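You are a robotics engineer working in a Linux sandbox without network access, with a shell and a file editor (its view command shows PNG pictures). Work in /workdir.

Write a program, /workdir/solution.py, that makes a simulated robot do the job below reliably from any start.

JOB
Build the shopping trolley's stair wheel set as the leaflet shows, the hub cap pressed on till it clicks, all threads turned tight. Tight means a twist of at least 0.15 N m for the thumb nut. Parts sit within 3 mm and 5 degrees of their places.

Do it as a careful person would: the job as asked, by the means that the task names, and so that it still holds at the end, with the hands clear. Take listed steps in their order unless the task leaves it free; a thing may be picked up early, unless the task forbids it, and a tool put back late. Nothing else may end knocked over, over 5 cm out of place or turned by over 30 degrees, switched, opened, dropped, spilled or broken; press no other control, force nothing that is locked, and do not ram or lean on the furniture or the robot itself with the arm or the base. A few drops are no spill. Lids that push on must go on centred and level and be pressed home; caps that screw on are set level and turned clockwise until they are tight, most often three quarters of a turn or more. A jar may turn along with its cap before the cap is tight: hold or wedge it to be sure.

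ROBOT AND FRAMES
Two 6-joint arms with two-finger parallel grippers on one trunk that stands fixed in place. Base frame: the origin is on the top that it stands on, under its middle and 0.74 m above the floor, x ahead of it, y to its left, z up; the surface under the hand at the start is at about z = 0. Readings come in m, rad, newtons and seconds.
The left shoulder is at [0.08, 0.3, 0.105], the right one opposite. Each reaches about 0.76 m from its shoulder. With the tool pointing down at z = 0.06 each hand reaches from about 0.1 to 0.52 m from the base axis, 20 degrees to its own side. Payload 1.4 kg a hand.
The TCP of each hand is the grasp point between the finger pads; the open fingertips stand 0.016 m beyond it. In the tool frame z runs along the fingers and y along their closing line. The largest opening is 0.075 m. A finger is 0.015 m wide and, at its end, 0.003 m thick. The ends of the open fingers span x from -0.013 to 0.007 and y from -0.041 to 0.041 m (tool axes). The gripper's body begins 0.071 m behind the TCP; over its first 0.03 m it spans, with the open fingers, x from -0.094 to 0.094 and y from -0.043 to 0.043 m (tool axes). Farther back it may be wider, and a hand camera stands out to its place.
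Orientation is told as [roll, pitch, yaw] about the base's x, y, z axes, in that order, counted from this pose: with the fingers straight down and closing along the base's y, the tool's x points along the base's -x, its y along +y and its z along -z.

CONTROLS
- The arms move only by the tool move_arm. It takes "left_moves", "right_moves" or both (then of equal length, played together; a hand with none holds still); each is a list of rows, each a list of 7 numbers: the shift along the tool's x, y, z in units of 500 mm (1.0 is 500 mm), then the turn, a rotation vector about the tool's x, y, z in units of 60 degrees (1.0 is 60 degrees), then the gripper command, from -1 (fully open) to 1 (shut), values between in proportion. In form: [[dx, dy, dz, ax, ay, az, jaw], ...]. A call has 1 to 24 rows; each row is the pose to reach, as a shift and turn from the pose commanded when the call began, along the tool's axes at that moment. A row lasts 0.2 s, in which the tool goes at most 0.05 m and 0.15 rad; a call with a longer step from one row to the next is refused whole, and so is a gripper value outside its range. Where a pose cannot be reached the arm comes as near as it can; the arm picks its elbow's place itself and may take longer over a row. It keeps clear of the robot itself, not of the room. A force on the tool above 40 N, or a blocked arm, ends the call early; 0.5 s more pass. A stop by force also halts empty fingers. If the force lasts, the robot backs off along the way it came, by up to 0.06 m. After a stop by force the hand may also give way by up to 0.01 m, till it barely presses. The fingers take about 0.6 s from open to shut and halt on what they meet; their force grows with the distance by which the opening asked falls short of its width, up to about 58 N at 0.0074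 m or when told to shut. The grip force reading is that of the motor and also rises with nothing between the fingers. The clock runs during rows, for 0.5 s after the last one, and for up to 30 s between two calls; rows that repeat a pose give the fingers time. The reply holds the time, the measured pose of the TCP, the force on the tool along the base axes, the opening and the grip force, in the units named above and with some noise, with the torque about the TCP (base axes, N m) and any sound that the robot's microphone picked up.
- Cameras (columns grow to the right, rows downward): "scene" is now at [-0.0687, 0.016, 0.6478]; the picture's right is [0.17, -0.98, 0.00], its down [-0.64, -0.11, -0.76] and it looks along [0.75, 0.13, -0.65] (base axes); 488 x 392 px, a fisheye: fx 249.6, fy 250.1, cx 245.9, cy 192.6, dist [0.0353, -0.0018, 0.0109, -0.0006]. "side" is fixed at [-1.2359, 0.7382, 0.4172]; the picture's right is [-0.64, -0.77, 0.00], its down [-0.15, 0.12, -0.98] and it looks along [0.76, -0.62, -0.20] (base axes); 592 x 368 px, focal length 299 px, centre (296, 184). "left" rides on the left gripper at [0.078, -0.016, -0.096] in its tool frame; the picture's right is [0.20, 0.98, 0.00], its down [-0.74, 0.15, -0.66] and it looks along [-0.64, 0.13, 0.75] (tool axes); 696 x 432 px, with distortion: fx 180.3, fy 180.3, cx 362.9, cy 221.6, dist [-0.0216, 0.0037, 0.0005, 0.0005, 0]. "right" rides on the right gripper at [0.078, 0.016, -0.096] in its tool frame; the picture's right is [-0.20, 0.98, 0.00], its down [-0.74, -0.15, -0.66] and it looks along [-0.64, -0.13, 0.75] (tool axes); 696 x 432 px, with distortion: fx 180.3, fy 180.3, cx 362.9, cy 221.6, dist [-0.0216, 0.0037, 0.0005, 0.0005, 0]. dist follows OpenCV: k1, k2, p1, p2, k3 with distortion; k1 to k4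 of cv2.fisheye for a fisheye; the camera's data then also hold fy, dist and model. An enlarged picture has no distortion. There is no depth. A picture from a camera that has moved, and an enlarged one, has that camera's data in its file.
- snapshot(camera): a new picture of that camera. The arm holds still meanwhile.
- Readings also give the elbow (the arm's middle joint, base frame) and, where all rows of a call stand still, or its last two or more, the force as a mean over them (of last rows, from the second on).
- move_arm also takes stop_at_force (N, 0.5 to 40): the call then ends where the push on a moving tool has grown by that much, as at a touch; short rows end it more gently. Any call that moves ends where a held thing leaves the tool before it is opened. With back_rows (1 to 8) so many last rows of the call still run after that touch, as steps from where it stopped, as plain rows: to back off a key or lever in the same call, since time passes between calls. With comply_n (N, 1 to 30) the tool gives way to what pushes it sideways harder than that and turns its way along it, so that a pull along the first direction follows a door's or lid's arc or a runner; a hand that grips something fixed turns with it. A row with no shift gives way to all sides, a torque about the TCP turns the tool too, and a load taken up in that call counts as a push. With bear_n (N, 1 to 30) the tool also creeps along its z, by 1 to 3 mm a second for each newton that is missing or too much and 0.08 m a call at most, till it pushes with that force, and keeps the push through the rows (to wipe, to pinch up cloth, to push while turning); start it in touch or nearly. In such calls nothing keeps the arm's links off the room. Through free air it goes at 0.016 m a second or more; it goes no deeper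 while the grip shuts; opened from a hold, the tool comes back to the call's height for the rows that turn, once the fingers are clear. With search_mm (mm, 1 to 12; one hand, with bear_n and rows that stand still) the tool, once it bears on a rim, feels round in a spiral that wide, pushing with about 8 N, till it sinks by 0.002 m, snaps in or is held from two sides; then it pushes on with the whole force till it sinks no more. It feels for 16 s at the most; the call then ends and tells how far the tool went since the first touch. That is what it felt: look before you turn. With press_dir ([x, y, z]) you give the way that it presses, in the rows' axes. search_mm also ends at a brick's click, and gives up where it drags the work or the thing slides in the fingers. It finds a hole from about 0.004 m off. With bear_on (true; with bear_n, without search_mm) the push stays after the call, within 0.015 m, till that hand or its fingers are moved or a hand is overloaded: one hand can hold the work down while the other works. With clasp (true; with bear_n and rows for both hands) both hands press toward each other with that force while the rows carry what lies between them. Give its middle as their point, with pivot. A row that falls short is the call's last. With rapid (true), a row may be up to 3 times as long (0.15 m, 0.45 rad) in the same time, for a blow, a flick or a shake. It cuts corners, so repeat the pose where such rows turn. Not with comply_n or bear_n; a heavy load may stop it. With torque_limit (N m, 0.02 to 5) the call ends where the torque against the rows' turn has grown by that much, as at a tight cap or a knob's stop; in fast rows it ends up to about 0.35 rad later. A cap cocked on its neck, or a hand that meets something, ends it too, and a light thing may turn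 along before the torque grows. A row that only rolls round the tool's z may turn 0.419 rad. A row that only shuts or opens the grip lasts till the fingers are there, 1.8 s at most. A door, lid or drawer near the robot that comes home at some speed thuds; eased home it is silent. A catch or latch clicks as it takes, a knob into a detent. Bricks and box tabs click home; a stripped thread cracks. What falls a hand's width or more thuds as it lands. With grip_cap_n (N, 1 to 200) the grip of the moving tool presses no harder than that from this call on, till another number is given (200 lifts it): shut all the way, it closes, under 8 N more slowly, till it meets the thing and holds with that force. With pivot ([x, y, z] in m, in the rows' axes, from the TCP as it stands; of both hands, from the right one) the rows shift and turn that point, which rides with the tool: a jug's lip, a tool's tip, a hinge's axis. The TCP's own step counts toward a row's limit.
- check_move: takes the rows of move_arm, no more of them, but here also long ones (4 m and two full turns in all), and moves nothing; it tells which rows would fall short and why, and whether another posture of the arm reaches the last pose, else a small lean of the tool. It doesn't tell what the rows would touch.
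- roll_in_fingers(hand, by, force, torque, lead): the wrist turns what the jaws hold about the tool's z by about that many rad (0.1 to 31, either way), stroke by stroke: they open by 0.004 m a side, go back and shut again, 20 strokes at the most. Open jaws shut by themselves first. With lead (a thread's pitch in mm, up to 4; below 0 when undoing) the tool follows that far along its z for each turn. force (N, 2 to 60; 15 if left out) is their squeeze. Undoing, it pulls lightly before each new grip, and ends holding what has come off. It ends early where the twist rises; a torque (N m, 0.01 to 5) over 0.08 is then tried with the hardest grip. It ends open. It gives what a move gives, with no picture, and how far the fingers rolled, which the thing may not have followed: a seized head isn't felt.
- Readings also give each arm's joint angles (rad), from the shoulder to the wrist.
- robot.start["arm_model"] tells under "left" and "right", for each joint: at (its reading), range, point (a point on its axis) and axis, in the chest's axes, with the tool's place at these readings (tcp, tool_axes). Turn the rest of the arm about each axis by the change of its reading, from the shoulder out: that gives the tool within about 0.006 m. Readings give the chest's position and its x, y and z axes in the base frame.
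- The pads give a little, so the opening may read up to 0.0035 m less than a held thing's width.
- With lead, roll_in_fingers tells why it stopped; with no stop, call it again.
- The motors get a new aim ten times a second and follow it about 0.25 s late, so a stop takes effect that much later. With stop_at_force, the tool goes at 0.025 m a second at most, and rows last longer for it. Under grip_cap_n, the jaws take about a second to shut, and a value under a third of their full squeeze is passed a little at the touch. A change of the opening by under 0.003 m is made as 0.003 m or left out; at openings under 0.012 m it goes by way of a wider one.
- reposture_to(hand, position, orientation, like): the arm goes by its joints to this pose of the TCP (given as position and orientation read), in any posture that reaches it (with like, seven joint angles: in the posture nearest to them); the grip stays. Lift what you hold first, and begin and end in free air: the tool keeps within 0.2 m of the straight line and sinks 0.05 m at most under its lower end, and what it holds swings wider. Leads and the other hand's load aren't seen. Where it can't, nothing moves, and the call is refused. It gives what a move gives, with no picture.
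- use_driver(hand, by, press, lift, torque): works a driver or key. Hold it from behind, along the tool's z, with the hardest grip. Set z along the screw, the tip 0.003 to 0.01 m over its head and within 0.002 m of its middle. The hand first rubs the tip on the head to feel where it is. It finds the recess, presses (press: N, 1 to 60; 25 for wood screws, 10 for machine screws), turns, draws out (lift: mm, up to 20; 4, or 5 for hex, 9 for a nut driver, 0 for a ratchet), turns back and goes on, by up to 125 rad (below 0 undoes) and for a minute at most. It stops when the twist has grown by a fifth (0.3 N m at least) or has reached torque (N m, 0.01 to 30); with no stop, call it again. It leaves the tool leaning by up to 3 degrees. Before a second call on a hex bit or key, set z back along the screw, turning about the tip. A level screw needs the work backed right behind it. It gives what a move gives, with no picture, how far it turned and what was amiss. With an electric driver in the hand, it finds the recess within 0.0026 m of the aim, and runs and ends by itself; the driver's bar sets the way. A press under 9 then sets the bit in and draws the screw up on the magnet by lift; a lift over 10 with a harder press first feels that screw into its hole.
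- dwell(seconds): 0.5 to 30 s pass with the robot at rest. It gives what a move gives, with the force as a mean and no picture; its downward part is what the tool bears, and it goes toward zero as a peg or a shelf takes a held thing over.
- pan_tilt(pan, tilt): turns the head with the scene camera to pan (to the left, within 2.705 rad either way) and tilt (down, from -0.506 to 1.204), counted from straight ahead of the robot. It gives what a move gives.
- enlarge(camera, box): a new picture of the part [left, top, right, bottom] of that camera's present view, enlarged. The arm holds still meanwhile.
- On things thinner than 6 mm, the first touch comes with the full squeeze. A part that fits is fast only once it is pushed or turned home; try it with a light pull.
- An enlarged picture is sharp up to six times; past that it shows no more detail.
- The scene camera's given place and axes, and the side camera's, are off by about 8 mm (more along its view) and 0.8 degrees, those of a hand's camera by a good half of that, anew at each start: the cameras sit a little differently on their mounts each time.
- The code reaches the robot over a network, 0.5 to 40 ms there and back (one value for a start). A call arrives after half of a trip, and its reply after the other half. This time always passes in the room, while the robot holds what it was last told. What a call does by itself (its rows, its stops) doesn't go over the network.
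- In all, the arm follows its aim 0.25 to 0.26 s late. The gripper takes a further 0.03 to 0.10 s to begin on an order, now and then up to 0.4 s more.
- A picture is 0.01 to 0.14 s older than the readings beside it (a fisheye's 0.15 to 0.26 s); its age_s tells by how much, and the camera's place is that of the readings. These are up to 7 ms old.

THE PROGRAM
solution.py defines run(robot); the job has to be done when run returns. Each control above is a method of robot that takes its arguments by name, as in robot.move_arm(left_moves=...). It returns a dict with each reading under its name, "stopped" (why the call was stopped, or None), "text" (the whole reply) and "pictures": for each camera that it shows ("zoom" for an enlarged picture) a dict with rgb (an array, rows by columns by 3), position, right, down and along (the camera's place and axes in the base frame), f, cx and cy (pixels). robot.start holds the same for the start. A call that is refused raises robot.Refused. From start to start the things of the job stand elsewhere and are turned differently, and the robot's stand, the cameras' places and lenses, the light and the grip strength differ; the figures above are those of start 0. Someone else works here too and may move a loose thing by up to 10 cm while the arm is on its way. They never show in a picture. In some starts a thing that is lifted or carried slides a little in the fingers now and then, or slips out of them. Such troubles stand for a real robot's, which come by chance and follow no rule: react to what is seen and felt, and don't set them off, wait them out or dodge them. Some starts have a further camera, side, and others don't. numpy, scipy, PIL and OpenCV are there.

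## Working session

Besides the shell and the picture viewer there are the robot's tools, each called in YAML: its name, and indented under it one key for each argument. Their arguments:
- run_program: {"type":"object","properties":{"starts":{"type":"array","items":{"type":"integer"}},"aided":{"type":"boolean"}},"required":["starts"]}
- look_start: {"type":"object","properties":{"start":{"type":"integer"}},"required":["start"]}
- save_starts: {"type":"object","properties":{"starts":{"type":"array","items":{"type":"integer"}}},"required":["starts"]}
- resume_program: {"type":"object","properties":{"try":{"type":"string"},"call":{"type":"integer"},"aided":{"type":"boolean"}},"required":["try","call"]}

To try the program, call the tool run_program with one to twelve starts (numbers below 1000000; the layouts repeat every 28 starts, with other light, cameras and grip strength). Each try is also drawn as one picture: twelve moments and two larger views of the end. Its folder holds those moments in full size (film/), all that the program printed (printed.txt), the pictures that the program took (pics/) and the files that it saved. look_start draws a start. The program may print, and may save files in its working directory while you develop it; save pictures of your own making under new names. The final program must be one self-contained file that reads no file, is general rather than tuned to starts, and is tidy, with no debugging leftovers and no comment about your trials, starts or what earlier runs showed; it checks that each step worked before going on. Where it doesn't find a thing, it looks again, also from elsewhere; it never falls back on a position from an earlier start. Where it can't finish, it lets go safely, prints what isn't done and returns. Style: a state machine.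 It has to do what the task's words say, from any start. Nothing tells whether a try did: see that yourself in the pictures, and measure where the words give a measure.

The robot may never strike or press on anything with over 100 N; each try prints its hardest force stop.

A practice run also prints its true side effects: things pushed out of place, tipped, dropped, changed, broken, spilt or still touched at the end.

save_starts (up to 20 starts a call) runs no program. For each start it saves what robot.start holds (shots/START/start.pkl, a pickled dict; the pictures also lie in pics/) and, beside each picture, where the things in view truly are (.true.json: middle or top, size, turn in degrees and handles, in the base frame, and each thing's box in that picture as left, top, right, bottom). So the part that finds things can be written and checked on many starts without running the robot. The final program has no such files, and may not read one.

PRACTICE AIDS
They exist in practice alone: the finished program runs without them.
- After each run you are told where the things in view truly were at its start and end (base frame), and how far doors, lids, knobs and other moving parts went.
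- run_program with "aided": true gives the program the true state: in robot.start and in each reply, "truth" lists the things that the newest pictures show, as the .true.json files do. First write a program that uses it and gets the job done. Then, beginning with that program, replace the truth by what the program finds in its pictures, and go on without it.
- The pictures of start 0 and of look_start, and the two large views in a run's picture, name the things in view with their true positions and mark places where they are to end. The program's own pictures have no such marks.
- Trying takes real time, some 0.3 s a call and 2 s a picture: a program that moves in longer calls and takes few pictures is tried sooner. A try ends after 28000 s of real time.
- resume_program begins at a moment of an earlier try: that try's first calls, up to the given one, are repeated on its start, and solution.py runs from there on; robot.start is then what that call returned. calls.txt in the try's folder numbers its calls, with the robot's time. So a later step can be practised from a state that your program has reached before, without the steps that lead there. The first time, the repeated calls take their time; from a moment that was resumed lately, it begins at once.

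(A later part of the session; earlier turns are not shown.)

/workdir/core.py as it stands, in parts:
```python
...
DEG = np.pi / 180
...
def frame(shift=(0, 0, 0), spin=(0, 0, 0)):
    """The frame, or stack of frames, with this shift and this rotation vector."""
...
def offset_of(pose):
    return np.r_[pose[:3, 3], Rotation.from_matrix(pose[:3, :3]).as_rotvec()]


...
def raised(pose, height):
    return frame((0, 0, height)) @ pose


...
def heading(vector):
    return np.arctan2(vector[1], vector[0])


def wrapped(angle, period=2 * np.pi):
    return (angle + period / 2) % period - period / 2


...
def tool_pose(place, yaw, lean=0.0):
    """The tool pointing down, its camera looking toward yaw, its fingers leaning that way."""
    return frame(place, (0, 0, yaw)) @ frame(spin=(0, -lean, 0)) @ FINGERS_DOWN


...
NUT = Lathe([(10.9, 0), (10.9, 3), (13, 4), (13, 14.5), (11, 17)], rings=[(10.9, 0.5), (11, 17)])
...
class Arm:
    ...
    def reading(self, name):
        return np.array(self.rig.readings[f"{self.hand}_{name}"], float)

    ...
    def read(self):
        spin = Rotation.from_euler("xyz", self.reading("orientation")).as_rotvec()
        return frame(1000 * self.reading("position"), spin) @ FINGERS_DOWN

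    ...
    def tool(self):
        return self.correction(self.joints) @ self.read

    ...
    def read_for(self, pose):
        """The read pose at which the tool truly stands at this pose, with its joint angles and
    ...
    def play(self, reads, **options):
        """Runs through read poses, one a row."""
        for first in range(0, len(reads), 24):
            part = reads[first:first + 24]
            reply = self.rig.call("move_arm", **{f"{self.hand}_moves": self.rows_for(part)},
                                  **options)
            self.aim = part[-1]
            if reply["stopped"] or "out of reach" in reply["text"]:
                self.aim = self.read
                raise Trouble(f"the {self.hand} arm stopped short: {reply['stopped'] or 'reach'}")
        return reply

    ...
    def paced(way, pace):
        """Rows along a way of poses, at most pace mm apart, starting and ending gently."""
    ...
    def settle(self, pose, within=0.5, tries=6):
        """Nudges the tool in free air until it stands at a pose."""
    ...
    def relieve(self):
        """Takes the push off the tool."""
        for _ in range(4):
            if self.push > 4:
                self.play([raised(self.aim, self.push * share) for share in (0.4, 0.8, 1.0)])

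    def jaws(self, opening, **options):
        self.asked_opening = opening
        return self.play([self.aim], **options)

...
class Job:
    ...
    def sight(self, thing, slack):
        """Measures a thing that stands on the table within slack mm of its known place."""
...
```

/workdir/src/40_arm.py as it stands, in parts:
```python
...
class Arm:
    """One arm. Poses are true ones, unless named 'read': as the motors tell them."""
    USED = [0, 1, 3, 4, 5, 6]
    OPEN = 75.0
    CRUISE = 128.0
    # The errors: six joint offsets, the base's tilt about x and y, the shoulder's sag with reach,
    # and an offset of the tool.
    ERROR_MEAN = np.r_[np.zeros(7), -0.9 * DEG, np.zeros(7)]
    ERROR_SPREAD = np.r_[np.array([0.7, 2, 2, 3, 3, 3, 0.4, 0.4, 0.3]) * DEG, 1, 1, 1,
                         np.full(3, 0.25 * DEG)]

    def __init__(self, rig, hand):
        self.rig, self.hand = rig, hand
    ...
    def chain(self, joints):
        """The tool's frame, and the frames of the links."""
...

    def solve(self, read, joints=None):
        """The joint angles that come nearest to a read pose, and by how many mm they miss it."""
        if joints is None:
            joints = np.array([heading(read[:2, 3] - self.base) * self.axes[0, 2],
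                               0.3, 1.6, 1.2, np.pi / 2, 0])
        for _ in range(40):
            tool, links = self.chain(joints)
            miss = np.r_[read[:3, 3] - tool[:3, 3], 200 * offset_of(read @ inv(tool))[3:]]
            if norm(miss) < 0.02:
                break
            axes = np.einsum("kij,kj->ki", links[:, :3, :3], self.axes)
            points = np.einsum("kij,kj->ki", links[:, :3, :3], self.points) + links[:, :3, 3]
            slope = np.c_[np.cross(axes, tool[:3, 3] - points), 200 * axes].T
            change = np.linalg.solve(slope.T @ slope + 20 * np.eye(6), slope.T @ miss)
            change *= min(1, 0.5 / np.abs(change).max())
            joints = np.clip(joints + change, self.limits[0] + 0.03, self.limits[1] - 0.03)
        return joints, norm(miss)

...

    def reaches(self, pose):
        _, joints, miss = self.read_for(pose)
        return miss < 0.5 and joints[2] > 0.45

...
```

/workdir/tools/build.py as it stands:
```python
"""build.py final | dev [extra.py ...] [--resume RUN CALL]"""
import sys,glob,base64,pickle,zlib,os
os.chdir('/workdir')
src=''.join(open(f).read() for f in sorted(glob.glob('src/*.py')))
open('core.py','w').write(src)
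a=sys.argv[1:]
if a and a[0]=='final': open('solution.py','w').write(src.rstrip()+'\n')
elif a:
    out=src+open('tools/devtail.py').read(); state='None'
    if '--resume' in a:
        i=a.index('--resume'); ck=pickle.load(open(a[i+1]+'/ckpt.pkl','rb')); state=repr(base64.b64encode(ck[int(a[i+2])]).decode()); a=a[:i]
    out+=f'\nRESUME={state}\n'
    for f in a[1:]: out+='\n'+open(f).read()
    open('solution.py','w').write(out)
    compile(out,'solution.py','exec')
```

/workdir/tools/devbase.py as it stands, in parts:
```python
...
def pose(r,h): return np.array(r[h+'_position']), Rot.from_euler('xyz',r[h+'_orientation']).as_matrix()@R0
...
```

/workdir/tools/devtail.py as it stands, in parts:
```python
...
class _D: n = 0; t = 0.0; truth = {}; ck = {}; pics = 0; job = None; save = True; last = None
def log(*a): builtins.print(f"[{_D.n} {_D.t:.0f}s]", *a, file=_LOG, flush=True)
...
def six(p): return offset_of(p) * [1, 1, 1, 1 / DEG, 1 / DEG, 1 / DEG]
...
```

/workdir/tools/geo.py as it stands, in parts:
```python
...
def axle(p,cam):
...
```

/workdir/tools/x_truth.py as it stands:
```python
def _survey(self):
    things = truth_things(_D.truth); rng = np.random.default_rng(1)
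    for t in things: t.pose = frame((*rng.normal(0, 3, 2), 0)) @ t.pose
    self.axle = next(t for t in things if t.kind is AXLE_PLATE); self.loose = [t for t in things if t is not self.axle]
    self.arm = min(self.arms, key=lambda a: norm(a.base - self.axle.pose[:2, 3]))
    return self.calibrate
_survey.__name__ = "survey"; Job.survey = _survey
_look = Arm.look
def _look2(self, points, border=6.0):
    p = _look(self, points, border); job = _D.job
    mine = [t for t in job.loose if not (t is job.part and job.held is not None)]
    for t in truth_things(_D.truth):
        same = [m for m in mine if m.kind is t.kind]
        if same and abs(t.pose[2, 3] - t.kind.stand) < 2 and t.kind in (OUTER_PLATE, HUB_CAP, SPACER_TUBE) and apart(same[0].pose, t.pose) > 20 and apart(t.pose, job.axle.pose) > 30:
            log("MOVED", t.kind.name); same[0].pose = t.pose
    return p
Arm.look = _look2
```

```bash
cd /workdir
cat > /tmp/x3.py <<'E'
DEV_BUDGET=70; DEV_MINUTES=40
def nut_truth():
    for t in _D.truth:
        if t["name"] == "thumb nut" and t["centre"][2] > 0.03: r = t
        if t["name"] == "axle plate": a = t
    log("  NUT", r["centre"], r["yaw"], r["tilt"], r["foot_top_z"], "AXLE", a["centre"], a["yaw"]); return r, a
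def screw(self):
    arm = self.arm; part = self.part; seat = self.steps[0][1]; self.held = None
    arm.aim = arm.read; arm.asked_opening = 38; _D.n = 468
    self.axle.pose = frame((-8, -0.5, 0)) @ self.axle.pose; part.pose = self.axle.pose @ seat
    self.sight(self.axle, 6)
    yaw = heading(-arm.tool[:, 0])
    pin = (self.axle.pose @ seat)[:2, 3]
    def at(y): return tool_pose((*pin, 56 + 7 + 15), y) @ frame((-0.5, 0, 0))
    arm.settle(at(yaw), 0.5, 4)
    arm.jaws(0, grip_cap_n=200)
    y0 = heading(self.axle.pose[:, 0])
    inward = (self.axle.pose[:2, 3] - pin) / 60
    def pressed(y, depth, lean):
        tip = frame((*pin, 0)); bend = tip @ frame(spin=lean * np.cross((0, 0, 1), (*inward, 0))) @ inv(tip)
        return raised(arm.read_for(bend @ at(y))[0], -depth)
    def see():
        part.pose = self.axle.pose @ seat
        self.sight(self.axle, 4); nut_truth(); r = wrapped(heading(self.axle.pose[:, 0]) - y0) / DEG; log("   AXLE TURN %.2f" % r); return r
    depth = 0
    for k in range(5):
        depth += min(14, (28 - arm.push) / 0.9); aim = pressed(yaw, depth, 3 * DEG * min(1, depth / 28))
        arm.play(arm.paced([arm.aim, aim], 6.0) + [aim])
        if arm.push > 26: break
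    see()
    for k in range(16):
        yaw -= 0.145; aim = pressed(yaw, depth, 3 * DEG); arm.play([aim] * 4)
        log("   twist lag %.3f" % offset_of(inv(arm.read) @ arm.aim)[5], "yaw %.3f" % heading(-arm.read[:, 0]), "Mz", arm.reading("ft_torque")[2], "push", arm.push, "off", six(inv(at(yaw)) @ arm.tool))
        if (k % 2 or k > 6) and abs(see()) > 4 or arm.reading("ft_torque")[2] > 0.7: break
    arm.relieve(); arm.jaws(38); see()
    return None
Job.screw = screw
E
python3 tools/build.py dev tools/x_truth.py /tmp/x3.py --resume runs/015_start5 374
```

```text
(no output)
```

resume_program:
  try: "018_start5"
  call: 468
  aided: true

```text
start 5: the program ran to its end; ended at 590 s after 43 calls; force stops 0; side effects: stair outer is still touched; picture: runs/020_start5/film.png
truly, at the start (base frame, m): axle plate middle [0.26, 0.314, 0.032], turned -86.0 degrees; spacer tube middle [0.262, 0.021, 0.033], turned 178.0 degrees; brass bush middle [0.266, 0.171, 0.033], turned 178.0 degrees; trolley wheel middle [0.261, 0.44, 0.02], turned -176.0 degrees; brass bush middle [0.265, 0.123, 0.033], turned 178.0 degrees; trolley wheel middle [0.149, 0.601, 0.02], turned 151.0 degrees; brass bush middle [0.264, 0.075, 0.033], turned 178.0 degrees; trolley wheel middle [0.36, 0.556, 0.02], turned 149.0 degrees; outer plate middle [0.377, 0.103, 0.01], turned -82.0 degrees; thumb nut middle [0.399, 0.343, 0.009], turned -164.0 degrees; thumb nut middle [0.41, 0.278, 0.009], turned 145.0 degrees; thumb nut middle [0.38, 0.438, 0.009], turned 158.0 degrees; hub cap middle [0.306, -0.055, 0.008], turned -170.0 degrees; centre post middle [0.42, -0.305, 0.04], turned 180.0 degrees; flan mould middle [0.35, -0.26, 0.025], turned 180.0 degrees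; carrying knob middle [0.43, -0.22, 0.011], turned -180.0 degrees
truly, at the end (base frame, m): axle plate middle [0.27, 0.344, 0.032], turned -132.0 degrees; spacer tube middle [0.259, 0.354, 0.028], turned -169.0 degrees; trolley wheel middle [0.305, 0.314, 0.027], turned 107.0 degrees; trolley wheel middle [0.271, 0.414, 0.027], turned 53.0 degrees; brass bush middle [0.202, 0.336, 0.028], turned 169.0 degrees; trolley wheel middle [0.203, 0.335, 0.027], turned 49.0 degrees; outer plate middle [0.271, 0.345, 0.058], turned -132.0 degrees; thumb nut middle [0.304, 0.315, 0.064], turned 160.0 degrees; thumb nut middle [0.41, 0.278, 0.009], turned 145.0 degrees; thumb nut middle [0.38, 0.438, 0.009], turned 158.0 degrees; hub cap middle [0.306, -0.055, 0.008], turned -170.0 degrees; centre post middle [0.42, -0.305, 0.04], turned 180.0 degrees; flan mould middle [0.35, -0.26, 0.025], turned 180.0 degrees; carrying knob middle [0.43, -0.22, 0.011], turned -180.0 degrees; flan mould middle [0.35, -0.17, 0.025], turned 180.0 degrees; flan mould middle [0.26, -0.26, 0.025], turned 180.0 degrees
```

```bash
cd /workdir; sed 's/ sd \[.*//' runs/020_start5/dev.txt | grep -v "  check:" | sed 's/move_arm//' | cut -c1-130; ls runs/020_start5/*.jpg | head -20 | tr '\n' ' '
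```

```text
[374 0s] STATE screw thumb nut
[469 0s]   fit 1 sight<screw match 0.74 n 362 step [ 1.16 -0.65  0.33  0.1  -0.15 -1.18]
[470 552s]      2  [296.4 310.9  76.2] F [-0.5, 0.0, -2.0] M [-0.02, -0.03, -0.02] w 37.8 0.0  
[471 553s]      2  [299.2 311.2  78.8] F [-0.6, 0.3, -0.7] M [-0.01, -0.01, 0.0] w 37.8 0.1  
[472 554s]      2  [299.4 311.3  78.5] F [-1.4, -0.2, -0.7] M [-0.03, -0.01, 0.03] w 37.8 0.1  
[473 555s]      2  [299.3 311.2  78.5] F [-0.2, 0.1, -0.4] M [0.0, -0.01, 0.01] w 37.8 0.1  
[474 556s]      1 {'grip_cap_n': 200} [299.2 311.4  78.6] F [-1.0, 0.0, 0.8] M [0.01, -0.15, 0.04] w 24.3 53.6  
[475 557s]      5  [298.8 311.3  76.9] F [1.7, 2.1, 11.9] M [-0.02, 0.57, -0.03] w 24.6 54.0  
[476 559s]      5  [298.7 311.4  75.5] F [-1.5, 3.2, 21.2] M [0.03, 0.54, 0.0] w 24.6 53.8  
[477 560s]      3  [298.1 311.2  72.8] F [-1.8, 3.2, 24.9] M [0.1, 0.36, 0.05] w 24.9 54.1  
[478 561s]      2  [297.  310.9  71.4] F [-2.8, 4.9, 27.8] M [0.1, 0.37, 0.01] w 24.9 53.9  
[479 561s]   fit 2 sight<see match 0.66 n 335 step [-2.21 -0.11 -2.56  0.27  0.37 -0.82]
[479 561s]   NUT [0.298, 0.315, 0.065] -70.0 0 [0.056, 0.073] AXLE [0.254, 0.314, 0.032] -88.0
[479 561s]    AXLE TURN -0.82
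[480 562s]      4  [298.1 311.2  72.2] F [-4.5, 3.1, 27.4] M [0.12, 0.33, 0.04] w 24.9 53.9  
[480 562s]    twist lag 0.024 yaw 1.539 Mz 0.04 push 27.4 off [-0.39  1.2   5.35  6.36  0.53 -1.39]
[481 564s]      4  [298.1 311.1  72.1] F [-3.6, 3.4, 26.9] M [0.15, 0.32, 0.03] w 24.9 53.9  
[481 564s]    twist lag 0.025 yaw 1.395 Mz 0.03 push 26.9 off [ 0.04  1.22  5.63  6.42 -0.5  -1.43]
[482 564s]   fit 3 sight<see match 0.79 n 455 step [ 0.92  0.53 -2.51  0.11  0.36 -0.22]
[482 564s]   NUT [0.299, 0.315, 0.065] -86.0 0 [0.056, 0.073] AXLE [0.254, 0.314, 0.032] -88.0
[482 564s]    AXLE TURN -1.03
[483 566s]      4  [298.6 311.2  72.6] F [-3.8, 3.7, 26.7] M [0.12, 0.24, 0.06] w 24.9 53.7  
[483 566s]    twist lag 0.026 yaw 1.252 Mz 0.06 push 26.7 off [ 0.05  0.75  5.32  6.44 -1.33 -1.53]
[484 567s]      4  [298.4 311.3  72.4] F [-2.6, 3.2, 25.4] M [0.25, 0.22, 0.07] w 24.9 53.8  
[484 567s]    twist lag 0.022 yaw 1.103 Mz 0.07 push 25.4 off [ 0.34  0.9   5.66  6.25 -2.16 -1.28]
[485 567s]   fit 4 sight<see match 0.83 n 477 step [ 0.17  0.28 -2.37  0.16  0.39 -0.21]
[485 567s]   NUT [0.299, 0.314, 0.065] -103.0 0 [0.056, 0.073] AXLE [0.254, 0.313, 0.032] -89.0
[485 567s]    AXLE TURN -1.24
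[486 569s]      4  [298.5 311.3  72.4] F [-2.2, 2.2, 24.8] M [0.28, 0.22, 0.03] w 24.9 53.9  
[486 569s]    twist lag 0.021 yaw 0.958 Mz 0.03 push 24.8 off [ 0.51  0.65  5.75  5.81 -3.17 -1.26]
[487 570s]      4  [298.2 311.4  72.1] F [-0.5, 3.0, 26.9] M [0.26, 0.17, 0.01] w 24.9 53.7  
[487 570s]    twist lag 0.023 yaw 0.815 Mz 0.01 push 26.9 off [ 0.88  0.72  6.19  5.07 -3.86 -1.36]
[488 570s]   fit 5 sight<see match 0.88 n 435 step [-0.34 -0.32 -2.1  -0.12  0.52 -0.04]
[488 570s]   NUT [0.299, 0.314, 0.065] -120.0 0 [0.056, 0.073] AXLE [0.254, 0.313, 0.032] -89.0
[488 570s]    AXLE TURN -1.28
[489 572s]      4  [298.2 311.5  72. ] F [-2.1, 1.4, 25.4] M [0.26, 0.03, 0.07] w 24.6 53.7  
[489 572s]    twist lag 0.032 yaw 0.679 Mz 0.07 push 25.4 off [ 1.01  0.54  6.28  4.65 -4.81 -1.85]
[490 573s]      4  [298.1 311.5  71.8] F [-1.3, 1.8, 24.7] M [0.32, -0.05, 0.09] w 24.6 54.0  
[490 573s]    twist lag 0.034 yaw 0.536 Mz 0.09 push 24.7 off [ 1.22  0.23  6.49  3.54 -5.46 -1.97]
[491 573s]   fit 6 sight<see match 0.87 n 396 step [ 0.11  0.13 -1.94 -0.11  0.55 -0.04]
[491 573s]   NUT [0.299, 0.314, 0.064] -135.0 0 [0.056, 0.073] AXLE [0.254, 0.313, 0.032] -89.0
[491 573s]    AXLE TURN -1.32
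[492 575s]      4  [298.3 311.6  71.9] F [-1.3, 0.0, 25.2] M [0.25, -0.13, 0.15] w 24.6 53.5  
[492 575s]    twist lag 0.037 yaw 0.394 Mz 0.15 push 25.2 off [ 1.06 -0.09  6.41  2.59 -5.72 -2.16]
[493 575s]   fit 7 sight<see match 0.83 n 375 step [-0.05  0.23 -1.85 -0.12  0.56 -0.12]
[493 575s]   NUT [0.299, 0.314, 0.064] -142.0 0 [0.056, 0.073] AXLE [0.254, 0.313, 0.032] -89.0
[493 575s]    AXLE TURN -1.44
[494 576s]      4  [298.3 311.6  71.5] F [-1.6, 0.7, 24.5] M [0.18, -0.24, 0.21] w 24.3 54.0  
[494 576s]    twist lag 0.043 yaw 0.255 Mz 0.21 push 24.5 off [ 1.08 -0.45  6.76  1.47 -6.11 -2.52]
[495 576s]   fit 8 sight<see match 0.83 n 376 step [ 0.09  2.26 -1.85 -0.12  0.5  -1.94]
[495 576s]   NUT [0.299, 0.314, 0.064] -150.0 0 [0.056, 0.073] AXLE [0.254, 0.315, 0.032] -91.0
[495 576s]    AXLE TURN -3.39
[496 578s]      4  [299.1 311.8  71.1] F [-1.3, 0.5, 24.2] M [-0.07, -0.2, 0.25] w 24.3 53.6  
[496 578s]    twist lag 0.040 yaw 0.107 Mz 0.25 push 24.2 off [ 0.17 -0.59  7.05  0.74 -6.68 -2.35]
[497 578s]   fit 9 sight<see match 0.33 n 141 step [-0.49 -0.89 -0.34 -0.34 -0.12  0.62]
[497 578s]   NUT [0.3, 0.314, 0.064] -158.0 0 [0.056, 0.073] AXLE [0.256, 0.321, 0.032] -99.0
[497 578s]    AXLE TURN -3.39
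[498 580s]      4  [300.  311.7  70.6] F [-2.0, 0.9, 24.5] M [-0.07, -0.27, 0.1] w 24.6 54.2  
[498 580s]    twist lag 0.037 yaw -0.042 Mz 0.1 push 24.5 off [-0.85 -0.77  7.45 -0.08 -6.63 -2.13]
[499 580s]   fit 10 sight<see match 0.26 n 105 step [-2.73  4.94  0.16  0.03 -0.14 -1.47]
[499 580s]   NUT [0.301, 0.314, 0.064] -166.0 0 [0.056, 0.073] AXLE [0.258, 0.327, 0.032] -107.0
[499 580s]    AXLE TURN -3.39
[500 582s]      4  [300.9 312.1  70.9] F [-0.3, -0.7, 24.3] M [-0.22, -0.08, 0.17] w 24.6 54.4  
[500 582s]    twist lag 0.036 yaw -0.188 Mz 0.17 push 24.3 off [-1.77 -0.24  6.98 -1.29 -6.64 -2.11]
[501 582s]   fit 11 sight<see match 0.21 n 92 step [ 1.86 -0.14 -0.14 -0.04  0.08  0.2 ]
[501 582s]   NUT [0.302, 0.314, 0.064] -174.0 0 [0.056, 0.073] AXLE [0.262, 0.333, 0.032] -115.0
[501 582s]    AXLE TURN -3.39
[502 583s]      4  [301.9 312.3  70.6] F [-0.6, 0.1, 24.4] M [-0.35, -0.1, 0.18] w 24.6 54.0  
[502 583s]    twist lag 0.035 yaw -0.335 Mz 0.18 push 24.4 off [-2.72  0.45  7.08 -2.42 -6.67 -2.03]
[503 583s]   fit 12 sight<see match 0.19 n 82 step [ 3.12 -1.57  0.15  0.03  0.14  2.01]
[503 583s]   NUT [0.303, 0.314, 0.064] 178.0 0 [0.056, 0.073] AXLE [0.266, 0.338, 0.032] -123.0
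[503 583s]    AXLE TURN -3.39
[504 585s]      4  [302.7 312.7  70.2] F [0.2, -0.3, 25.1] M [-0.44, 0.03, 0.14] w 24.6 53.9  
[504 585s]    twist lag 0.036 yaw -0.479 Mz 0.14 push 25.1 off [-3.2   1.44  7.25 -3.7  -6.32 -2.13]
[505 585s]   fit 13 sight<see match 0.20 n 84 step [ 3.87 -1.6   0.07 -0.04 -0.03  2.19]
[505 585s]   NUT [0.305, 0.314, 0.064] 170.0 0 [0.056, 0.073] AXLE [0.27, 0.343, 0.032] -130.0
[505 585s]    AXLE TURN -3.39
[506 587s]      4  [302.5 312.9  69.7] F [0.0, -0.9, 26.1] M [-0.43, 0.06, 0.17] w 24.6 53.4  
[506 587s]    twist lag 0.039 yaw -0.621 Mz 0.17 push 26.1 off [-2.74  1.9   7.59 -4.22 -5.86 -2.3 ]
[507 587s]   fit 14 sight<see match 0.18 n 73 step [ 1.49  1.36  0.1  -0.29 -0.22  0.38]
[507 587s]   NUT [0.305, 0.314, 0.064] 161.0 0 [0.056, 0.073] AXLE [0.271, 0.343, 0.032] -130.0
[507 587s]    AXLE TURN -3.39
[508 588s]      3  [303.  312.9  71.8] F [-3.8, 0.4, 5.2] M [-0.15, -0.18, 0.13] w 24.6 54.1  
[509 590s]      3  [301.8 313.5  72. ] F [-1.6, -0.6, 1.2] M [0.06, -0.23, 0.08] w 24.6 53.7  
[510 590s]      1  [295.6 313.2  70.9] F [-1.9, 0.7, 0.5] M [-0.03, -0.07, 0.03] w 37.8 0.5  
[511 590s]   fit 15 sight<see match 0.14 n 62 step [ 2.25  3.98  0.24  0.02 -0.22 -0.86]
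[511 590s]   NUT [0.304, 0.315, 0.064] 160.0 0 [0.056, 0.073] AXLE [0.27, 0.344, 0.032] -132.0
[511 590s]    AXLE TURN -3.39
[511 590s] cpu 6.817371837 real 146.20085954666138 calls 43
runs/020_start5/fit001_c469.jpg runs/020_start5/fit002_c479.jpg runs/020_start5/fit003_c482.jpg runs/020_start5/fit004_c485.jpg runs/020_start5/fit005_c488.jpg runs/020_start5/fit006_c491.jpg runs/020_start5/fit007_c493.jpg runs/020_start5/fit008_c495.jpg runs/020_start5/fit009_c497.jpg runs/020_start5/fit010_c499.jpg runs/020_start5/fit011_c501.jpg runs/020_start5/fit012_c503.jpg runs/020_start5/fit013_c505.jpg runs/020_start5/fit014_c507.jpg runs/020_start5/fit015_c511.jpg 
```

```bash
cd /workdir
python3 - <<'E'
s=open('/workdir/src/40_arm.py').read()
s=s.replace('''    def solve(self, read, joints=None):''','''    def slopes(self, joints):
        """The tool's frame, and how it shifts and turns with each joint."""
        tool, links = self.chain(joints)
        axes = np.einsum("kij,kj->ki", links[:, :3, :3], self.axes)
        points = np.einsum("kij,kj->ki", links[:, :3, :3], self.points) + links[:, :3, 3]
        return tool, np.cross(axes, tool[:3, 3] - points), axes

    def solve(self, read, joints=None):''')
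s=s.replace('''            tool, links = self.chain(joints)
            miss = np.r_''','''            tool, shifts, turns = self.slopes(joints)
            miss = np.r_''')
s=s.replace('''            axes = np.einsum("kij,kj->ki", links[:, :3, :3], self.axes)
            points = np.einsum("kij,kj->ki", links[:, :3, :3], self.points) + links[:, :3, 3]
            slope = np.c_[np.cross(axes, tool[:3, 3] - points), 200 * axes].T
''','''            slope = np.c_[shifts, 200 * turns].T
''')
s=s.replace('''    def reaches(self, pose):''','''    def bearing_down(self, pose, force, moment=(0, 0, 0)):
        """The aim with which the soft joints, held at this pose, exert this force (N) and this
        moment (N m)."""
        read, joints, _ = self.read_for(pose)
        tool, shifts, turns = self.slopes(joints)
        bent = joints + (shifts @ force / 1000 + turns @ moment) / self.STIFFNESS
        return self.chain(bent)[0] @ inv(tool) @ read

    def reaches(self, pose):''')
s=s.replace('''    OPEN = 75.0
''','''    STIFFNESS = np.array([80, 80, 80, 10, 10, 6.5])     # N m per rad
    OPEN = 75.0
''')
open('/workdir/src/40_arm.py','w').write(s)
E
cat > /tmp/x3.py <<'E'
DEV_BUDGET=70; DEV_MINUTES=40
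def nut_truth():
    for t in _D.truth:
        if t["name"] == "thumb nut" and t["centre"][2] > 0.03: r = t
        if t["name"] == "axle plate": a = t
    log("  NUT", r["centre"], "rel", wrapped(r["yaw"] - a["yaw"], 360), r["tilt"], r["foot_top_z"], "AXLE", a["centre"], a["yaw"], a["tilt"]); return r, a
def joints_log(arm):
    q = arm.solve(arm.read, arm.joints)[0]; c = arm.solve(arm.aim, arm.joints)[0]; _, sh, tu = arm.slopes(q)
    tau = sh @ arm.reading("wrist_force") / 1000 + tu @ arm.reading("ft_torque")
    log("     dq(mrad)", np.round(1000 * (q - c)), "tau", tau)
def screw(self):
    arm = self.arm; part = self.part; seat = self.steps[0][1]; self.held = None
    arm.aim = arm.read; arm.asked_opening = 38; _D.n = 468
    self.axle.pose = frame((-8, -0.5, 0)) @ self.axle.pose; part.pose = self.axle.pose @ seat
    self.sight(self.axle, 6)
    yaw = heading(-arm.tool[:, 0])
    def at(y): return tool_pose((*pin, 56 + 5 + 15), y) @ frame((-0.5, 0, 0))
    def turn(a, b, f=(0, 0, 0), m=(0, 0, 0), hold=0):
        reads = [arm.bearing_down(at(y), np.array(f, float), np.array(m, float)) for y in np.linspace(a, b, 2 + int(abs(a - b) / 0.12))]
        arm.play(arm.paced([arm.aim, reads[0]], 8.0) + reads[1:] + reads[-1:] * hold); joints_log(arm); log("     off", six(inv(at(b)) @ arm.tool))
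    def see():
        part.pose = self.axle.pose @ seat
        self.sight(self.axle, 4); return nut_truth()[1]["yaw"]
    pin = (self.axle.pose @ seat)[:2, 3]
    turn(yaw, yaw); arm.jaws(0, grip_cap_n=20); turn(yaw, yaw - 0.8, hold=3); see(); turn(yaw - 0.8, yaw - 1.05, hold=3); see()
    arm.jaws(38); pin = (self.axle.pose @ seat)[:2, 3]
    inward = np.r_[(self.axle.pose[:2, 3] - pin) / 60, 0]
    y = wrapped(heading(inward) + np.pi / 2 - 0.5, np.pi) + 0.5 + 0.3; log("yaw", y)
    turn(yaw - 1.05, y); arm.settle(at(y), 0.5, 2); y0 = see(); arm.jaws(0, grip_cap_n=200)
    f = 1.5 * inward + (0, 0, -15); m = 0.6 * np.cross((0, 0, 1), inward)
    turn(y, y, f, m, 3); see()
    for k in range(8):
        turn(y, y - 0.12, f, m, 3); y -= 0.12
        if abs(see() - y0) > 4: break
    turn(y, y + 0.03); arm.jaws(38); see()
    return None
Job.screw = screw
E
python3 tools/build.py dev tools/x_truth.py /tmp/x3.py --resume runs/015_start5 374
```

```text
(no output)
```

resume_program:
  try: "018_start5"
  call: 468
  aided: true

```text
start 5: the program ran to its end; ended at 578 s after 24 calls; force stops 0; side effects: none; picture: runs/021_start5/film.png
truly, at the start (base frame, m): axle plate middle [0.26, 0.314, 0.032], turned -86.0 degrees; spacer tube middle [0.262, 0.021, 0.033], turned 178.0 degrees; brass bush middle [0.266, 0.171, 0.033], turned 178.0 degrees; trolley wheel middle [0.261, 0.44, 0.02], turned -176.0 degrees; brass bush middle [0.265, 0.123, 0.033], turned 178.0 degrees; trolley wheel middle [0.149, 0.601, 0.02], turned 151.0 degrees; brass bush middle [0.264, 0.075, 0.033], turned 178.0 degrees; trolley wheel middle [0.36, 0.556, 0.02], turned 149.0 degrees; outer plate middle [0.377, 0.103, 0.01], turned -82.0 degrees;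 thumb nut middle [0.399, 0.343, 0.009], turned -164.0 degrees; thumb nut middle [0.41, 0.278, 0.009], turned 145.0 degrees; thumb nut middle [0.38, 0.438, 0.009], turned 158.0 degrees; hub cap middle [0.306, -0.055, 0.008], turned -170.0 degrees; centre post middle [0.42, -0.305, 0.04], turned 180.0 degrees; flan mould middle [0.35, -0.26, 0.025], turned 180.0 degrees; carrying knob middle [0.43, -0.22, 0.011], turned -180.0 degrees
truly, at the end (base frame, m): axle plate middle [0.251, 0.318, 0.032], turned -94.0 degrees; spacer tube middle [0.236, 0.319, 0.028], turned -131.0 degrees; trolley wheel middle [0.296, 0.314, 0.027], turned 144.0 degrees; trolley wheel middle [0.209, 0.373, 0.027], turned 91.0 degrees; brass bush middle [0.202, 0.269, 0.028], turned -153.0 degrees; trolley wheel middle [0.201, 0.269, 0.027], turned 86.0 degrees; outer plate middle [0.252, 0.318, 0.059], turned -94.0 degrees; thumb nut middle [0.295, 0.315, 0.064], turned -149.0 degrees; thumb nut middle [0.41, 0.278, 0.009], turned 145.0 degrees; thumb nut middle [0.38, 0.438, 0.009], turned 158.0 degrees; hub cap middle [0.306, -0.055, 0.008], turned -170.0 degrees; centre post middle [0.42, -0.305, 0.04], turned 180.0 degrees; flan mould middle [0.35, -0.26, 0.025], turned 180.0 degrees; carrying knob middle [0.43, -0.22, 0.011], turned -180.0 degrees; flan mould middle [0.35, -0.17, 0.025], turned 180.0 degrees; flan mould middle [0.26, -0.26, 0.025], turned 180.0 degrees
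```

```bash
cd /workdir; sed 's/ sd \[.*//' runs/021_start5/dev.txt | grep -v "  check:" | sed 's/move_arm//' | cut -c1-130
```

```text
[374 0s] STATE screw thumb nut
[469 0s]   fit 1 sight<screw match 0.74 n 363 step [ 1.08 -0.73  0.23  0.12 -0.15 -1.19]
[470 552s]      2  [297.  311.5  75.7] F [2.5, -0.1, -0.7] M [-0.01, -0.03, 0.04] w 37.8 0.0  
[470 552s]      dq(mrad) [-7. -5.  8. -1. -2.  4.] tau [ 0.01  0.05 -0.57 -0.61 -0.11  0.15]
[470 552s]      off [-0.91  1.79  0.62 -0.1   0.16 -0.59]
[471 554s]      1 {'grip_cap_n': 20} [297.8 311.   75.8] F [-2.6, 0.4, -0.2] M [-0.07, 0.05, -0.07] w 24.9 16.0  
[472 557s]      11  [295.9 312.8  76.6] F [-3.6, -2.0, 0.2] M [0.05, -0.12, 0.1] w 24.9 15.9  
[472 557s]      dq(mrad) [-11.  -9.  14.  -1.  -4.   6.] tau [ 0.33 -0.06  0.97  0.81 -0.19  0.03]
[472 557s]      off [ 1.12  3.35  0.77  0.04  0.3  -0.99]
[473 557s]   fit 2 sight<see match 0.82 n 441 step [-3.02  0.94  0.16 -0.09 -0.16  0.09]
[473 557s]   NUT [0.296, 0.316, 0.065] rel -29.0 0 [0.056, 0.073] AXLE [0.251, 0.314, 0.032] -88.0 0
[474 559s]      7  [296.3 311.3  76.6] F [-1.4, 0.4, -0.6] M [-0.06, -0.07, 0.1] w 24.9 16.4  
[474 559s]      dq(mrad) [-5. -7. 13. -0. -3. 20.] tau [-0.21  0.11  0.44  0.22  0.04  0.04]
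[474 559s]      off [ 2.62  1.22  0.87  0.04  0.35 -1.46]
[475 559s]   fit 3 sight<see match 0.85 n 414 step [ 0.11  0.19  0.5  -0.12 -0.08 -1.97]
[475 559s]   NUT [0.296, 0.315, 0.065] rel -41.0 0 [0.056, 0.073] AXLE [0.251, 0.314, 0.032] -89.0 0
[476 560s]      1  [296.5 311.6  76.5] F [-0.6, 0.2, -0.8] M [-0.04, 0.01, 0.06] w 37.8 0.1  
[476 560s] yaw 1.8827020289294791
[477 563s]      12  [294.7 311.1  75.2] F [2.8, 0.1, 0.5] M [0.06, 0.02, -0.03] w 37.8 0.0  
[477 563s]      dq(mrad) [-6. -4.  7. -3. -1. -2.] tau [ 0.04 -0.18 -0.92 -0.65 -0.06  0.09]
[477 563s]      off [-1.5   0.79  0.67  0.06  0.04 -0.25]
[478 564s]      2  [294.7 309.8  75.3] F [-2.1, 1.1, -1.3] M [0.02, -0.03, -0.02] w 37.8 0.0  
[479 565s]      2  [295.6 309.8  75.4] F [0.1, -0.2, -0.5] M [0.01, 0.01, -0.02] w 37.8 0.0  
[480 565s]   fit 4 sight<see match 0.71 n 311 step [ 1.37 -0.09  0.37  0.21  0.15 -0.03]
[480 565s]   NUT [0.296, 0.315, 0.064] rel -41.0 0 [0.056, 0.073] AXLE [0.251, 0.314, 0.032] -89.0 0
[481 566s]      1 {'grip_cap_n': 200} [296.3 310.   75.5] F [-0.7, 0.3, -0.6] M [-0.04, 0.0, -0.04] w 24.9 53.4  
[482 569s]      8  [295.8 311.8  74.6] F [-0.3, -0.9, 13.1] M [0.0, 0.17, 0.04] w 24.9 53.9  
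[482 569s]      dq(mrad) [ -4. -42. -31.  23. -56.   6.] tau [ 0.17 -2.59 -2.83  0.37 -0.68 -0.  ]
[482 569s]      off [-1.79 -0.49  1.12  0.69 -0.25 -0.22]
[483 569s]   fit 5 sight<see match 0.64 n 285 step [-2.21  1.46 -0.65 -0.1   0.1  -0.13]
[483 569s]   NUT [0.295, 0.314, 0.064] rel -40.0 0 [0.056, 0.073] AXLE [0.25, 0.314, 0.032] -90.0 0
[484 571s]      5  [295.9 311.5  74.8] F [-3.0, -0.6, 12.0] M [0.01, -0.14, 0.09] w 24.9 54.6  
[484 571s]      dq(mrad) [ -2. -43. -29.  31. -56.  15.] tau [ 0.02 -2.59 -2.06  0.73 -0.54 -0.07]
[484 571s]      off [-1.45 -0.25  1.16  0.62 -0.35 -0.61]
[485 571s]   fit 6 sight<see match 0.62 n 290 step [-0.08 -0.26 -0.62 -0.01  0.14 -0.12]
[485 571s]   NUT [0.295, 0.314, 0.064] rel -47.0 0 [0.056, 0.073] AXLE [0.25, 0.314, 0.032] -90.0 0
[486 573s]      6  [296.  311.7  74.9] F [-1.3, -1.2, 13.6] M [0.08, -0.02, 0.19] w 24.9 54.2  
[486 573s]      dq(mrad) [ -5. -48. -22.  35. -58.  24.] tau [ 0.08 -2.87 -2.73  0.54 -0.69  0.11]
[486 573s]      off [-1.64 -0.09  1.24  0.81 -0.26 -1.29]
[487 573s]   fit 7 sight<see match 0.64 n 330 step [ 0.07  0.28 -0.48 -0.17  0.12 -0.43]
[487 573s]   NUT [0.295, 0.314, 0.064] rel -53.0 0 [0.056, 0.073] AXLE [0.25, 0.314, 0.032] -90.0 0
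[488 575s]      6  [296.3 311.5  75. ] F [-2.2, -0.1, 13.6] M [0.04, -0.05, 0.14] w 24.9 54.0  
[488 575s]      dq(mrad) [ -6. -47. -22.  42. -60.  24.] tau [-0.14 -2.88 -2.49  0.74 -0.51  0.02]
[488 575s]      off [-1.37 -0.15  1.37  0.79 -0.18 -1.34]
[489 575s]   fit 8 sight<see match 0.64 n 338 step [ 0.35  5.08 -0.77  0.16  0.17 -4.41]
[489 575s]   NUT [0.295, 0.315, 0.064] rel -55.0 0 [0.056, 0.073] AXLE [0.251, 0.318, 0.032] -94.0 0
[490 577s]      5  [296.2 311.3  75.7] F [0.2, -1.0, -0.3] M [0.06, -0.17, -0.06] w 24.9 54.1  
[490 577s]      dq(mrad) [ -9. -10.  13. -16.  -7.  -7.] tau [ 0.3  -0.11 -0.1  -0.17 -0.14 -0.05]
[490 577s]      off [-1.21 -0.08  0.69  0.8   0.19 -0.12]
[491 578s]      1  [296.3 311.2  75.6] F [-0.1, -1.2, 0.3] M [0.0, -0.07, -0.04] w 37.8 0.1  
[492 578s]   fit 9 sight<see match 0.63 n 309 step [ 0.38 -1.31 -0.17 -0.12  0.02  0.41]
[492 578s]   NUT [0.295, 0.315, 0.064] rel -55.0 0 [0.056, 0.073] AXLE [0.251, 0.318, 0.032] -94.0 0
[492 578s] cpu 4.541619287 real 75.78769063949585 calls 24
```

```bash
cd /workdir; python3 - <<'E'
s=open('/tmp/x3.py').read()
i=s.index("    pin = (self.axle.pose @ seat)[:2, 3]\n    turn(yaw, yaw)")
s=s[:i]+'''    pin = (self.axle.pose @ seat)[:2, 3]
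    turn(yaw, yaw); arm.jaws(0, grip_cap_n=20); turn(yaw, yaw - 0.95, hold=1); y = yaw - 0.95
    arm.jaws(38); see(); pin = (self.axle.pose @ seat)[:2, 3]
    inward = np.r_[(self.axle.pose[:2, 3] - pin) / 60, 0]; axis = np.cross((0, 0, 1), inward)
    plain = at
    for start, N, F, M, T in VARIANTS:
        at = plain; turn(y, start); y = start; arm.settle(at(y), 0.5, 2); y0 = see(); arm.jaws(0, grip_cap_n=200)
        c = frame((*pin, 66))
        at = lambda y: c @ frame(spin=axis * T * DEG) @ inv(c) @ plain(y)
        f = F * inward + (0, 0, -N); m = M * axis; log("VARIANT", start, N, F, M, T)
        turn(y, y, f, m, 3); see()
        for k in range(7):
            turn(y, y - 0.145, f, m, 3); y -= 0.145
            if abs(see() - y0) > 2: break
        at = plain; turn(y, y + 0.03); arm.jaws(38); see(); pin = (self.axle.pose @ seat)[:2, 3]
    return None
Job.screw = screw
VARIANTS = [(0.4, 22, 4.5, 0.15, 1.5), (1.8, 22, 4, 0.35, 1.5)]
'''
open('/tmp/x3.py','w').write(s)
E
python3 tools/build.py dev tools/x_truth.py /tmp/x3.py --resume runs/015_start5 374
```

```text
(no output)
```

resume_program:
  try: "018_start5"
  call: 468
  aided: true

```text
start 5: the program ran to its end; ended at 598 s after 40 calls; force stops 0; side effects: none; picture: runs/022_start5/film.png
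truly, at the start (base frame, m): axle plate middle [0.26, 0.314, 0.032], turned -86.0 degrees; spacer tube middle [0.262, 0.021, 0.033], turned 178.0 degrees; brass bush middle [0.266, 0.171, 0.033], turned 178.0 degrees; trolley wheel middle [0.261, 0.44, 0.02], turned -176.0 degrees; brass bush middle [0.265, 0.123, 0.033], turned 178.0 degrees; trolley wheel middle [0.149, 0.601, 0.02], turned 151.0 degrees; brass bush middle [0.264, 0.075, 0.033], turned 178.0 degrees; trolley wheel middle [0.36, 0.556, 0.02], turned 149.0 degrees; outer plate middle [0.377, 0.103, 0.01], turned -82.0 degrees; thumb nut middle [0.399, 0.343, 0.009], turned -164.0 degrees; thumb nut middle [0.41, 0.278, 0.009], turned 145.0 degrees; thumb nut middle [0.38, 0.438, 0.009], turned 158.0 degrees; hub cap middle [0.306, -0.055, 0.008], turned -170.0 degrees; centre post middle [0.42, -0.305, 0.04], turned 180.0 degrees; flan mould middle [0.35, -0.26, 0.025], turned 180.0 degrees; carrying knob middle [0.43, -0.22, 0.011], turned -180.0 degrees
truly, at the end (base frame, m): axle plate middle [0.251, 0.326, 0.032], turned -104.0 degrees; spacer tube middle [0.237, 0.33, 0.028], turned -141.0 degrees; trolley wheel middle [0.294, 0.315, 0.027], turned 134.0 degrees; trolley wheel middle [0.22, 0.388, 0.027], turned 80.0 degrees; brass bush middle [0.195, 0.287, 0.028], turned -163.0 degrees; trolley wheel middle [0.194, 0.287, 0.027], turned 76.0 degrees; outer plate middle [0.252, 0.326, 0.058], turned -104.0 degrees; thumb nut middle [0.294, 0.315, 0.064], turned -166.0 degrees; thumb nut middle [0.41, 0.278, 0.009], turned 145.0 degrees; thumb nut middle [0.38, 0.438, 0.009], turned 158.0 degrees; hub cap middle [0.306, -0.055, 0.008], turned -170.0 degrees; centre post middle [0.42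, -0.305, 0.04], turned 180.0 degrees; flan mould middle [0.35, -0.26, 0.025], turned 180.0 degrees; carrying knob middle [0.43, -0.22, 0.011], turned -180.0 degrees; flan mould middle [0.35, -0.17, 0.025], turned 180.0 degrees; flan mould middle [0.26, -0.26, 0.025], turned 180.0 degrees
```

```bash
cd /workdir; sed 's/ sd \[.*//' runs/022_start5/dev.txt | grep -v "  check:" | grep -v " fit " | sed 's/move_arm//' | cut -c1-130 | tail -n +8
```

```text
[472 556s]      off [ 1.71  2.78  0.82  0.38  0.25 -1.4 ]
[473 557s]      1  [296.  312.4  76.5] F [-1.3, -0.2, -0.8] M [0.02, -0.01, 0.02] w 37.8 0.0  
[474 557s]   NUT [0.296, 0.316, 0.065] rel -37.0 0 [0.056, 0.073] AXLE [0.251, 0.314, 0.032] -88.0 0
[475 559s]      4  [293.4 313.   76.6] F [0.5, 1.1, -0.1] M [0.0, 0.0, 0.03] w 37.8 0.1  
[475 559s]      dq(mrad) [ -5. -10.  15.  -4.   0.  12.] tau [-0.28  0.   -0.16 -0.15  0.17 -0.01]
[475 559s]      off [ 2.66  1.53  0.88 -0.02  0.07 -0.98]
[476 560s]      2  [296.6 312.4  76.6] F [-1.0, -0.2, -0.9] M [0.01, -0.02, 0.0] w 37.8 0.1  
[477 561s]      2  [296.5 312.8  77.2] F [-0.9, 0.0, -0.2] M [-0.01, -0.04, 0.01] w 37.8 0.1  
[478 561s]   NUT [0.296, 0.316, 0.065] rel -37.0 0 [0.056, 0.073] AXLE [0.251, 0.314, 0.032] -88.0 0
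[479 562s]      1 {'grip_cap_n': 200} [296.6 312.7  77.2] F [-0.9, 0.4, -0.4] M [-0.04, -0.06, 0.0] w 24.9 54.5  
[479 562s] VARIANT 0.4 22 4.5 0.15 1.5
[480 565s]      10  [295.5 314.   75.8] F [3.7, -1.2, 21.1] M [0.1, -0.11, 0.0] w 24.9 54.2  
[480 565s]      dq(mrad) [ -0. -65. -58.   5. -30.   9.] tau [ 0.33 -4.77 -5.35  0.04 -0.46  0.11]
[480 565s]      off [ 0.12  1.5   1.3  -0.31 -0.43  0.13]
[481 565s]   NUT [0.296, 0.316, 0.064] rel -37.0 0 [0.056, 0.073] AXLE [0.251, 0.314, 0.032] -88.0 0
[482 567s]      6  [295.7 313.4  75.8] F [3.1, 0.7, 19.8] M [0.02, -0.2, 0.12] w 24.9 53.6  
[482 567s]      dq(mrad) [ -7. -69. -54.   4. -25.  24.] tau [-0.24 -4.57 -5.06 -0.01 -0.14  0.13]
[482 567s]      off [ 0.32  0.76  1.26  0.17 -0.5  -1.3 ]
[483 567s]   NUT [0.296, 0.316, 0.064] rel -43.0 0 [0.056, 0.073] AXLE [0.251, 0.314, 0.032] -88.0 0
[484 569s]      6  [295.7 313.4  75.8] F [2.0, 1.3, 20.0] M [0.06, -0.21, 0.14] w 24.9 53.9  
[484 569s]      dq(mrad) [-10. -67. -56.   7. -15.  29.] tau [-0.42 -4.6  -4.79  0.26  0.11  0.11]
[484 569s]      off [ 0.45  0.59  1.22  0.3  -0.44 -2.05]
[485 569s]   NUT [0.296, 0.316, 0.064] rel -51.0 0 [0.056, 0.073] AXLE [0.251, 0.314, 0.032] -88.0 0
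[486 571s]      6  [295.3 313.3  75. ] F [3.6, 0.2, 21.2] M [0.06, -0.17, 0.19] w 24.9 54.1  
[486 571s]      dq(mrad) [-10. -66. -54.   5.  -1.  33.] tau [-0.19 -4.85 -5.41  0.01  0.03  0.2 ]
[486 571s]      off [ 0.91  0.28  1.96  0.21 -0.36 -2.45]
[487 571s]   NUT [0.296, 0.316, 0.064] rel -56.0 0 [0.056, 0.073] AXLE [0.251, 0.314, 0.032] -88.0 0
[488 573s]      6  [295.3 313.   74.2] F [3.9, 0.1, 21.0] M [0.05, -0.19, 0.23] w 24.3 54.4  
[488 573s]      dq(mrad) [-11. -64. -54.   2.   8.  30.] tau [-0.2  -4.84 -5.48 -0.1   0.12  0.22]
[488 573s]      off [ 0.87 -0.27  2.66  0.41 -0.38 -2.62]
[489 573s]   NUT [0.296, 0.316, 0.064] rel -57.0 0 [0.056, 0.073] AXLE [0.251, 0.314, 0.032] -88.0 0
[490 576s]      6  [294.6 312.8  73.9] F [2.8, 0.2, 19.9] M [0.04, -0.22, 0.18] w 24.3 54.1  
[490 576s]      dq(mrad) [-13. -61. -56.   2.  17.  27.] tau [-0.19 -4.58 -4.98  0.08  0.23  0.16]
[490 576s]      off [ 1.38 -0.91  2.87  0.68 -0.28 -2.74]
[491 576s]   NUT [0.295, 0.315, 0.064] rel -59.0 0 [0.056, 0.073] AXLE [0.251, 0.318, 0.032] -94.0 0
[492 578s]      7  [294.6 313.7  74.7] F [-2.3, 0.4, -0.5] M [-0.07, -0.02, -0.06] w 24.3 53.6  
[492 578s]      dq(mrad) [ -5. -18.  26. -22.  -6.  -4.] tau [-0.07  0.16  0.75  0.5  -0.   -0.05]
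[492 578s]      off [ 1.82 -0.1   2.23  0.07 -0.86 -0.05]
[493 579s]      1  [295.1 314.1  74.8] F [-1.6, 0.1, -1.3] M [0.02, -0.01, -0.04] w 38.4 0.1  
[494 579s]   NUT [0.295, 0.315, 0.064] rel -59.0 0 [0.056, 0.073] AXLE [0.251, 0.319, 0.032] -95.0 0
[495 584s]      19  [293.9 312.3  75.6] F [-1.5, -0.2, -1.4] M [0.02, -0.03, -0.04] w 38.4 0.0  
[495 584s]      dq(mrad) [-5. -7.  8. -4. -0. -1.] tau [ 0.07  0.3   0.73  0.31  0.11 -0.1 ]
[495 584s]      off [-1.05  1.04  0.45  0.18  0.01 -0.23]
[496 585s]      2  [294.2 311.9  75.6] F [0.2, 0.3, 0.1] M [0.01, 0.02, -0.04] w 38.4 0.1  
[497 586s]      2  [294.1 311.2  75.3] F [-1.2, 0.6, -1.0] M [0.0, 0.0, -0.03] w 38.4 0.2  
[498 586s]   NUT [0.295, 0.315, 0.064] rel -59.0 0 [0.056, 0.073] AXLE [0.251, 0.319, 0.032] -95.0 0
[499 587s]      1 {'grip_cap_n': 200} [294.7 311.3  75.3] F [-1.6, -0.1, -0.7] M [-0.02, -0.24, 0.01] w 24.3 53.9  
[499 587s] VARIANT 1.8 22 4 0.35 1.5
[500 590s]      13  [290.8 312.4  72.4] F [3.5, 0.9, 20.6] M [-0.05, 0.07, -0.01] w 24.3 54.2  
[500 590s]      dq(mrad) [  -1.  -56.  -63.  -44. -100.   18.] tau [-0.15 -4.29 -5.85 -0.58 -0.97  0.11]
[500 590s]      off [-1.79  3.86  3.4  -0.66 -0.58  0.32]
[501 590s]   NUT [0.294, 0.315, 0.064] rel -59.0 0 [0.056, 0.073] AXLE [0.249, 0.319, 0.032] -95.0 0
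[502 592s]      6  [291.7 312.4  72.5] F [1.3, -1.0, 18.8] M [0.01, 0.08, 0.24] w 24.3 54.0  
[502 592s]      dq(mrad) [  -5.  -67.  -49.  -40. -106.   51.] tau [ 0.01 -3.86 -4.6   0.08 -1.06  0.27]
[502 592s]      off [-1.12  3.31  3.46 -0.15 -0.16 -1.79]
[503 592s]   NUT [0.293, 0.315, 0.064] rel -61.0 0 [0.056, 0.073] AXLE [0.249, 0.32, 0.032] -97.0 0
[504 594s]      6  [291.4 312.3  73.6] F [1.3, -0.9, 19.7] M [0.01, -0.11, 0.25] w 24.3 54.3  
[504 594s]      dq(mrad) [  -7.  -60.  -56.  -18. -106.   42.] tau [-0.03 -4.22 -4.84  0.06 -1.12  0.28]
[504 594s]      off [-0.41  3.81  2.73 -0.56  0.18 -1.37]
[505 594s]   NUT [0.292, 0.315, 0.064] rel -62.0 0 [0.056, 0.073] AXLE [0.249, 0.326, 0.032] -105.0 0
[506 597s]      9  [295.1 312.   74.8] F [-2.0, 0.4, -0.8] M [-0.1, -0.28, -0.03] w 24.3 53.8  
[506 597s]      dq(mrad) [ -5.  -5.  12. -14.  -6.  -2.] tau [-0.09 -0.02  0.47  0.17  0.02 -0.13]
[506 597s]      off [-0.29  0.25  1.69  0.43  0.21 -0.15]
[507 598s]      1  [294.7 312.4  74.9] F [-0.1, -0.6, -0.7] M [-0.06, -0.09, -0.04] w 38.1 0.0  
[508 598s]   NUT [0.294, 0.315, 0.064] rel -62.0 0 [0.056, 0.073] AXLE [0.251, 0.326, 0.032] -104.0 0
[508 598s] cpu 7.166704482 real 131.99161219596863 calls 40
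```

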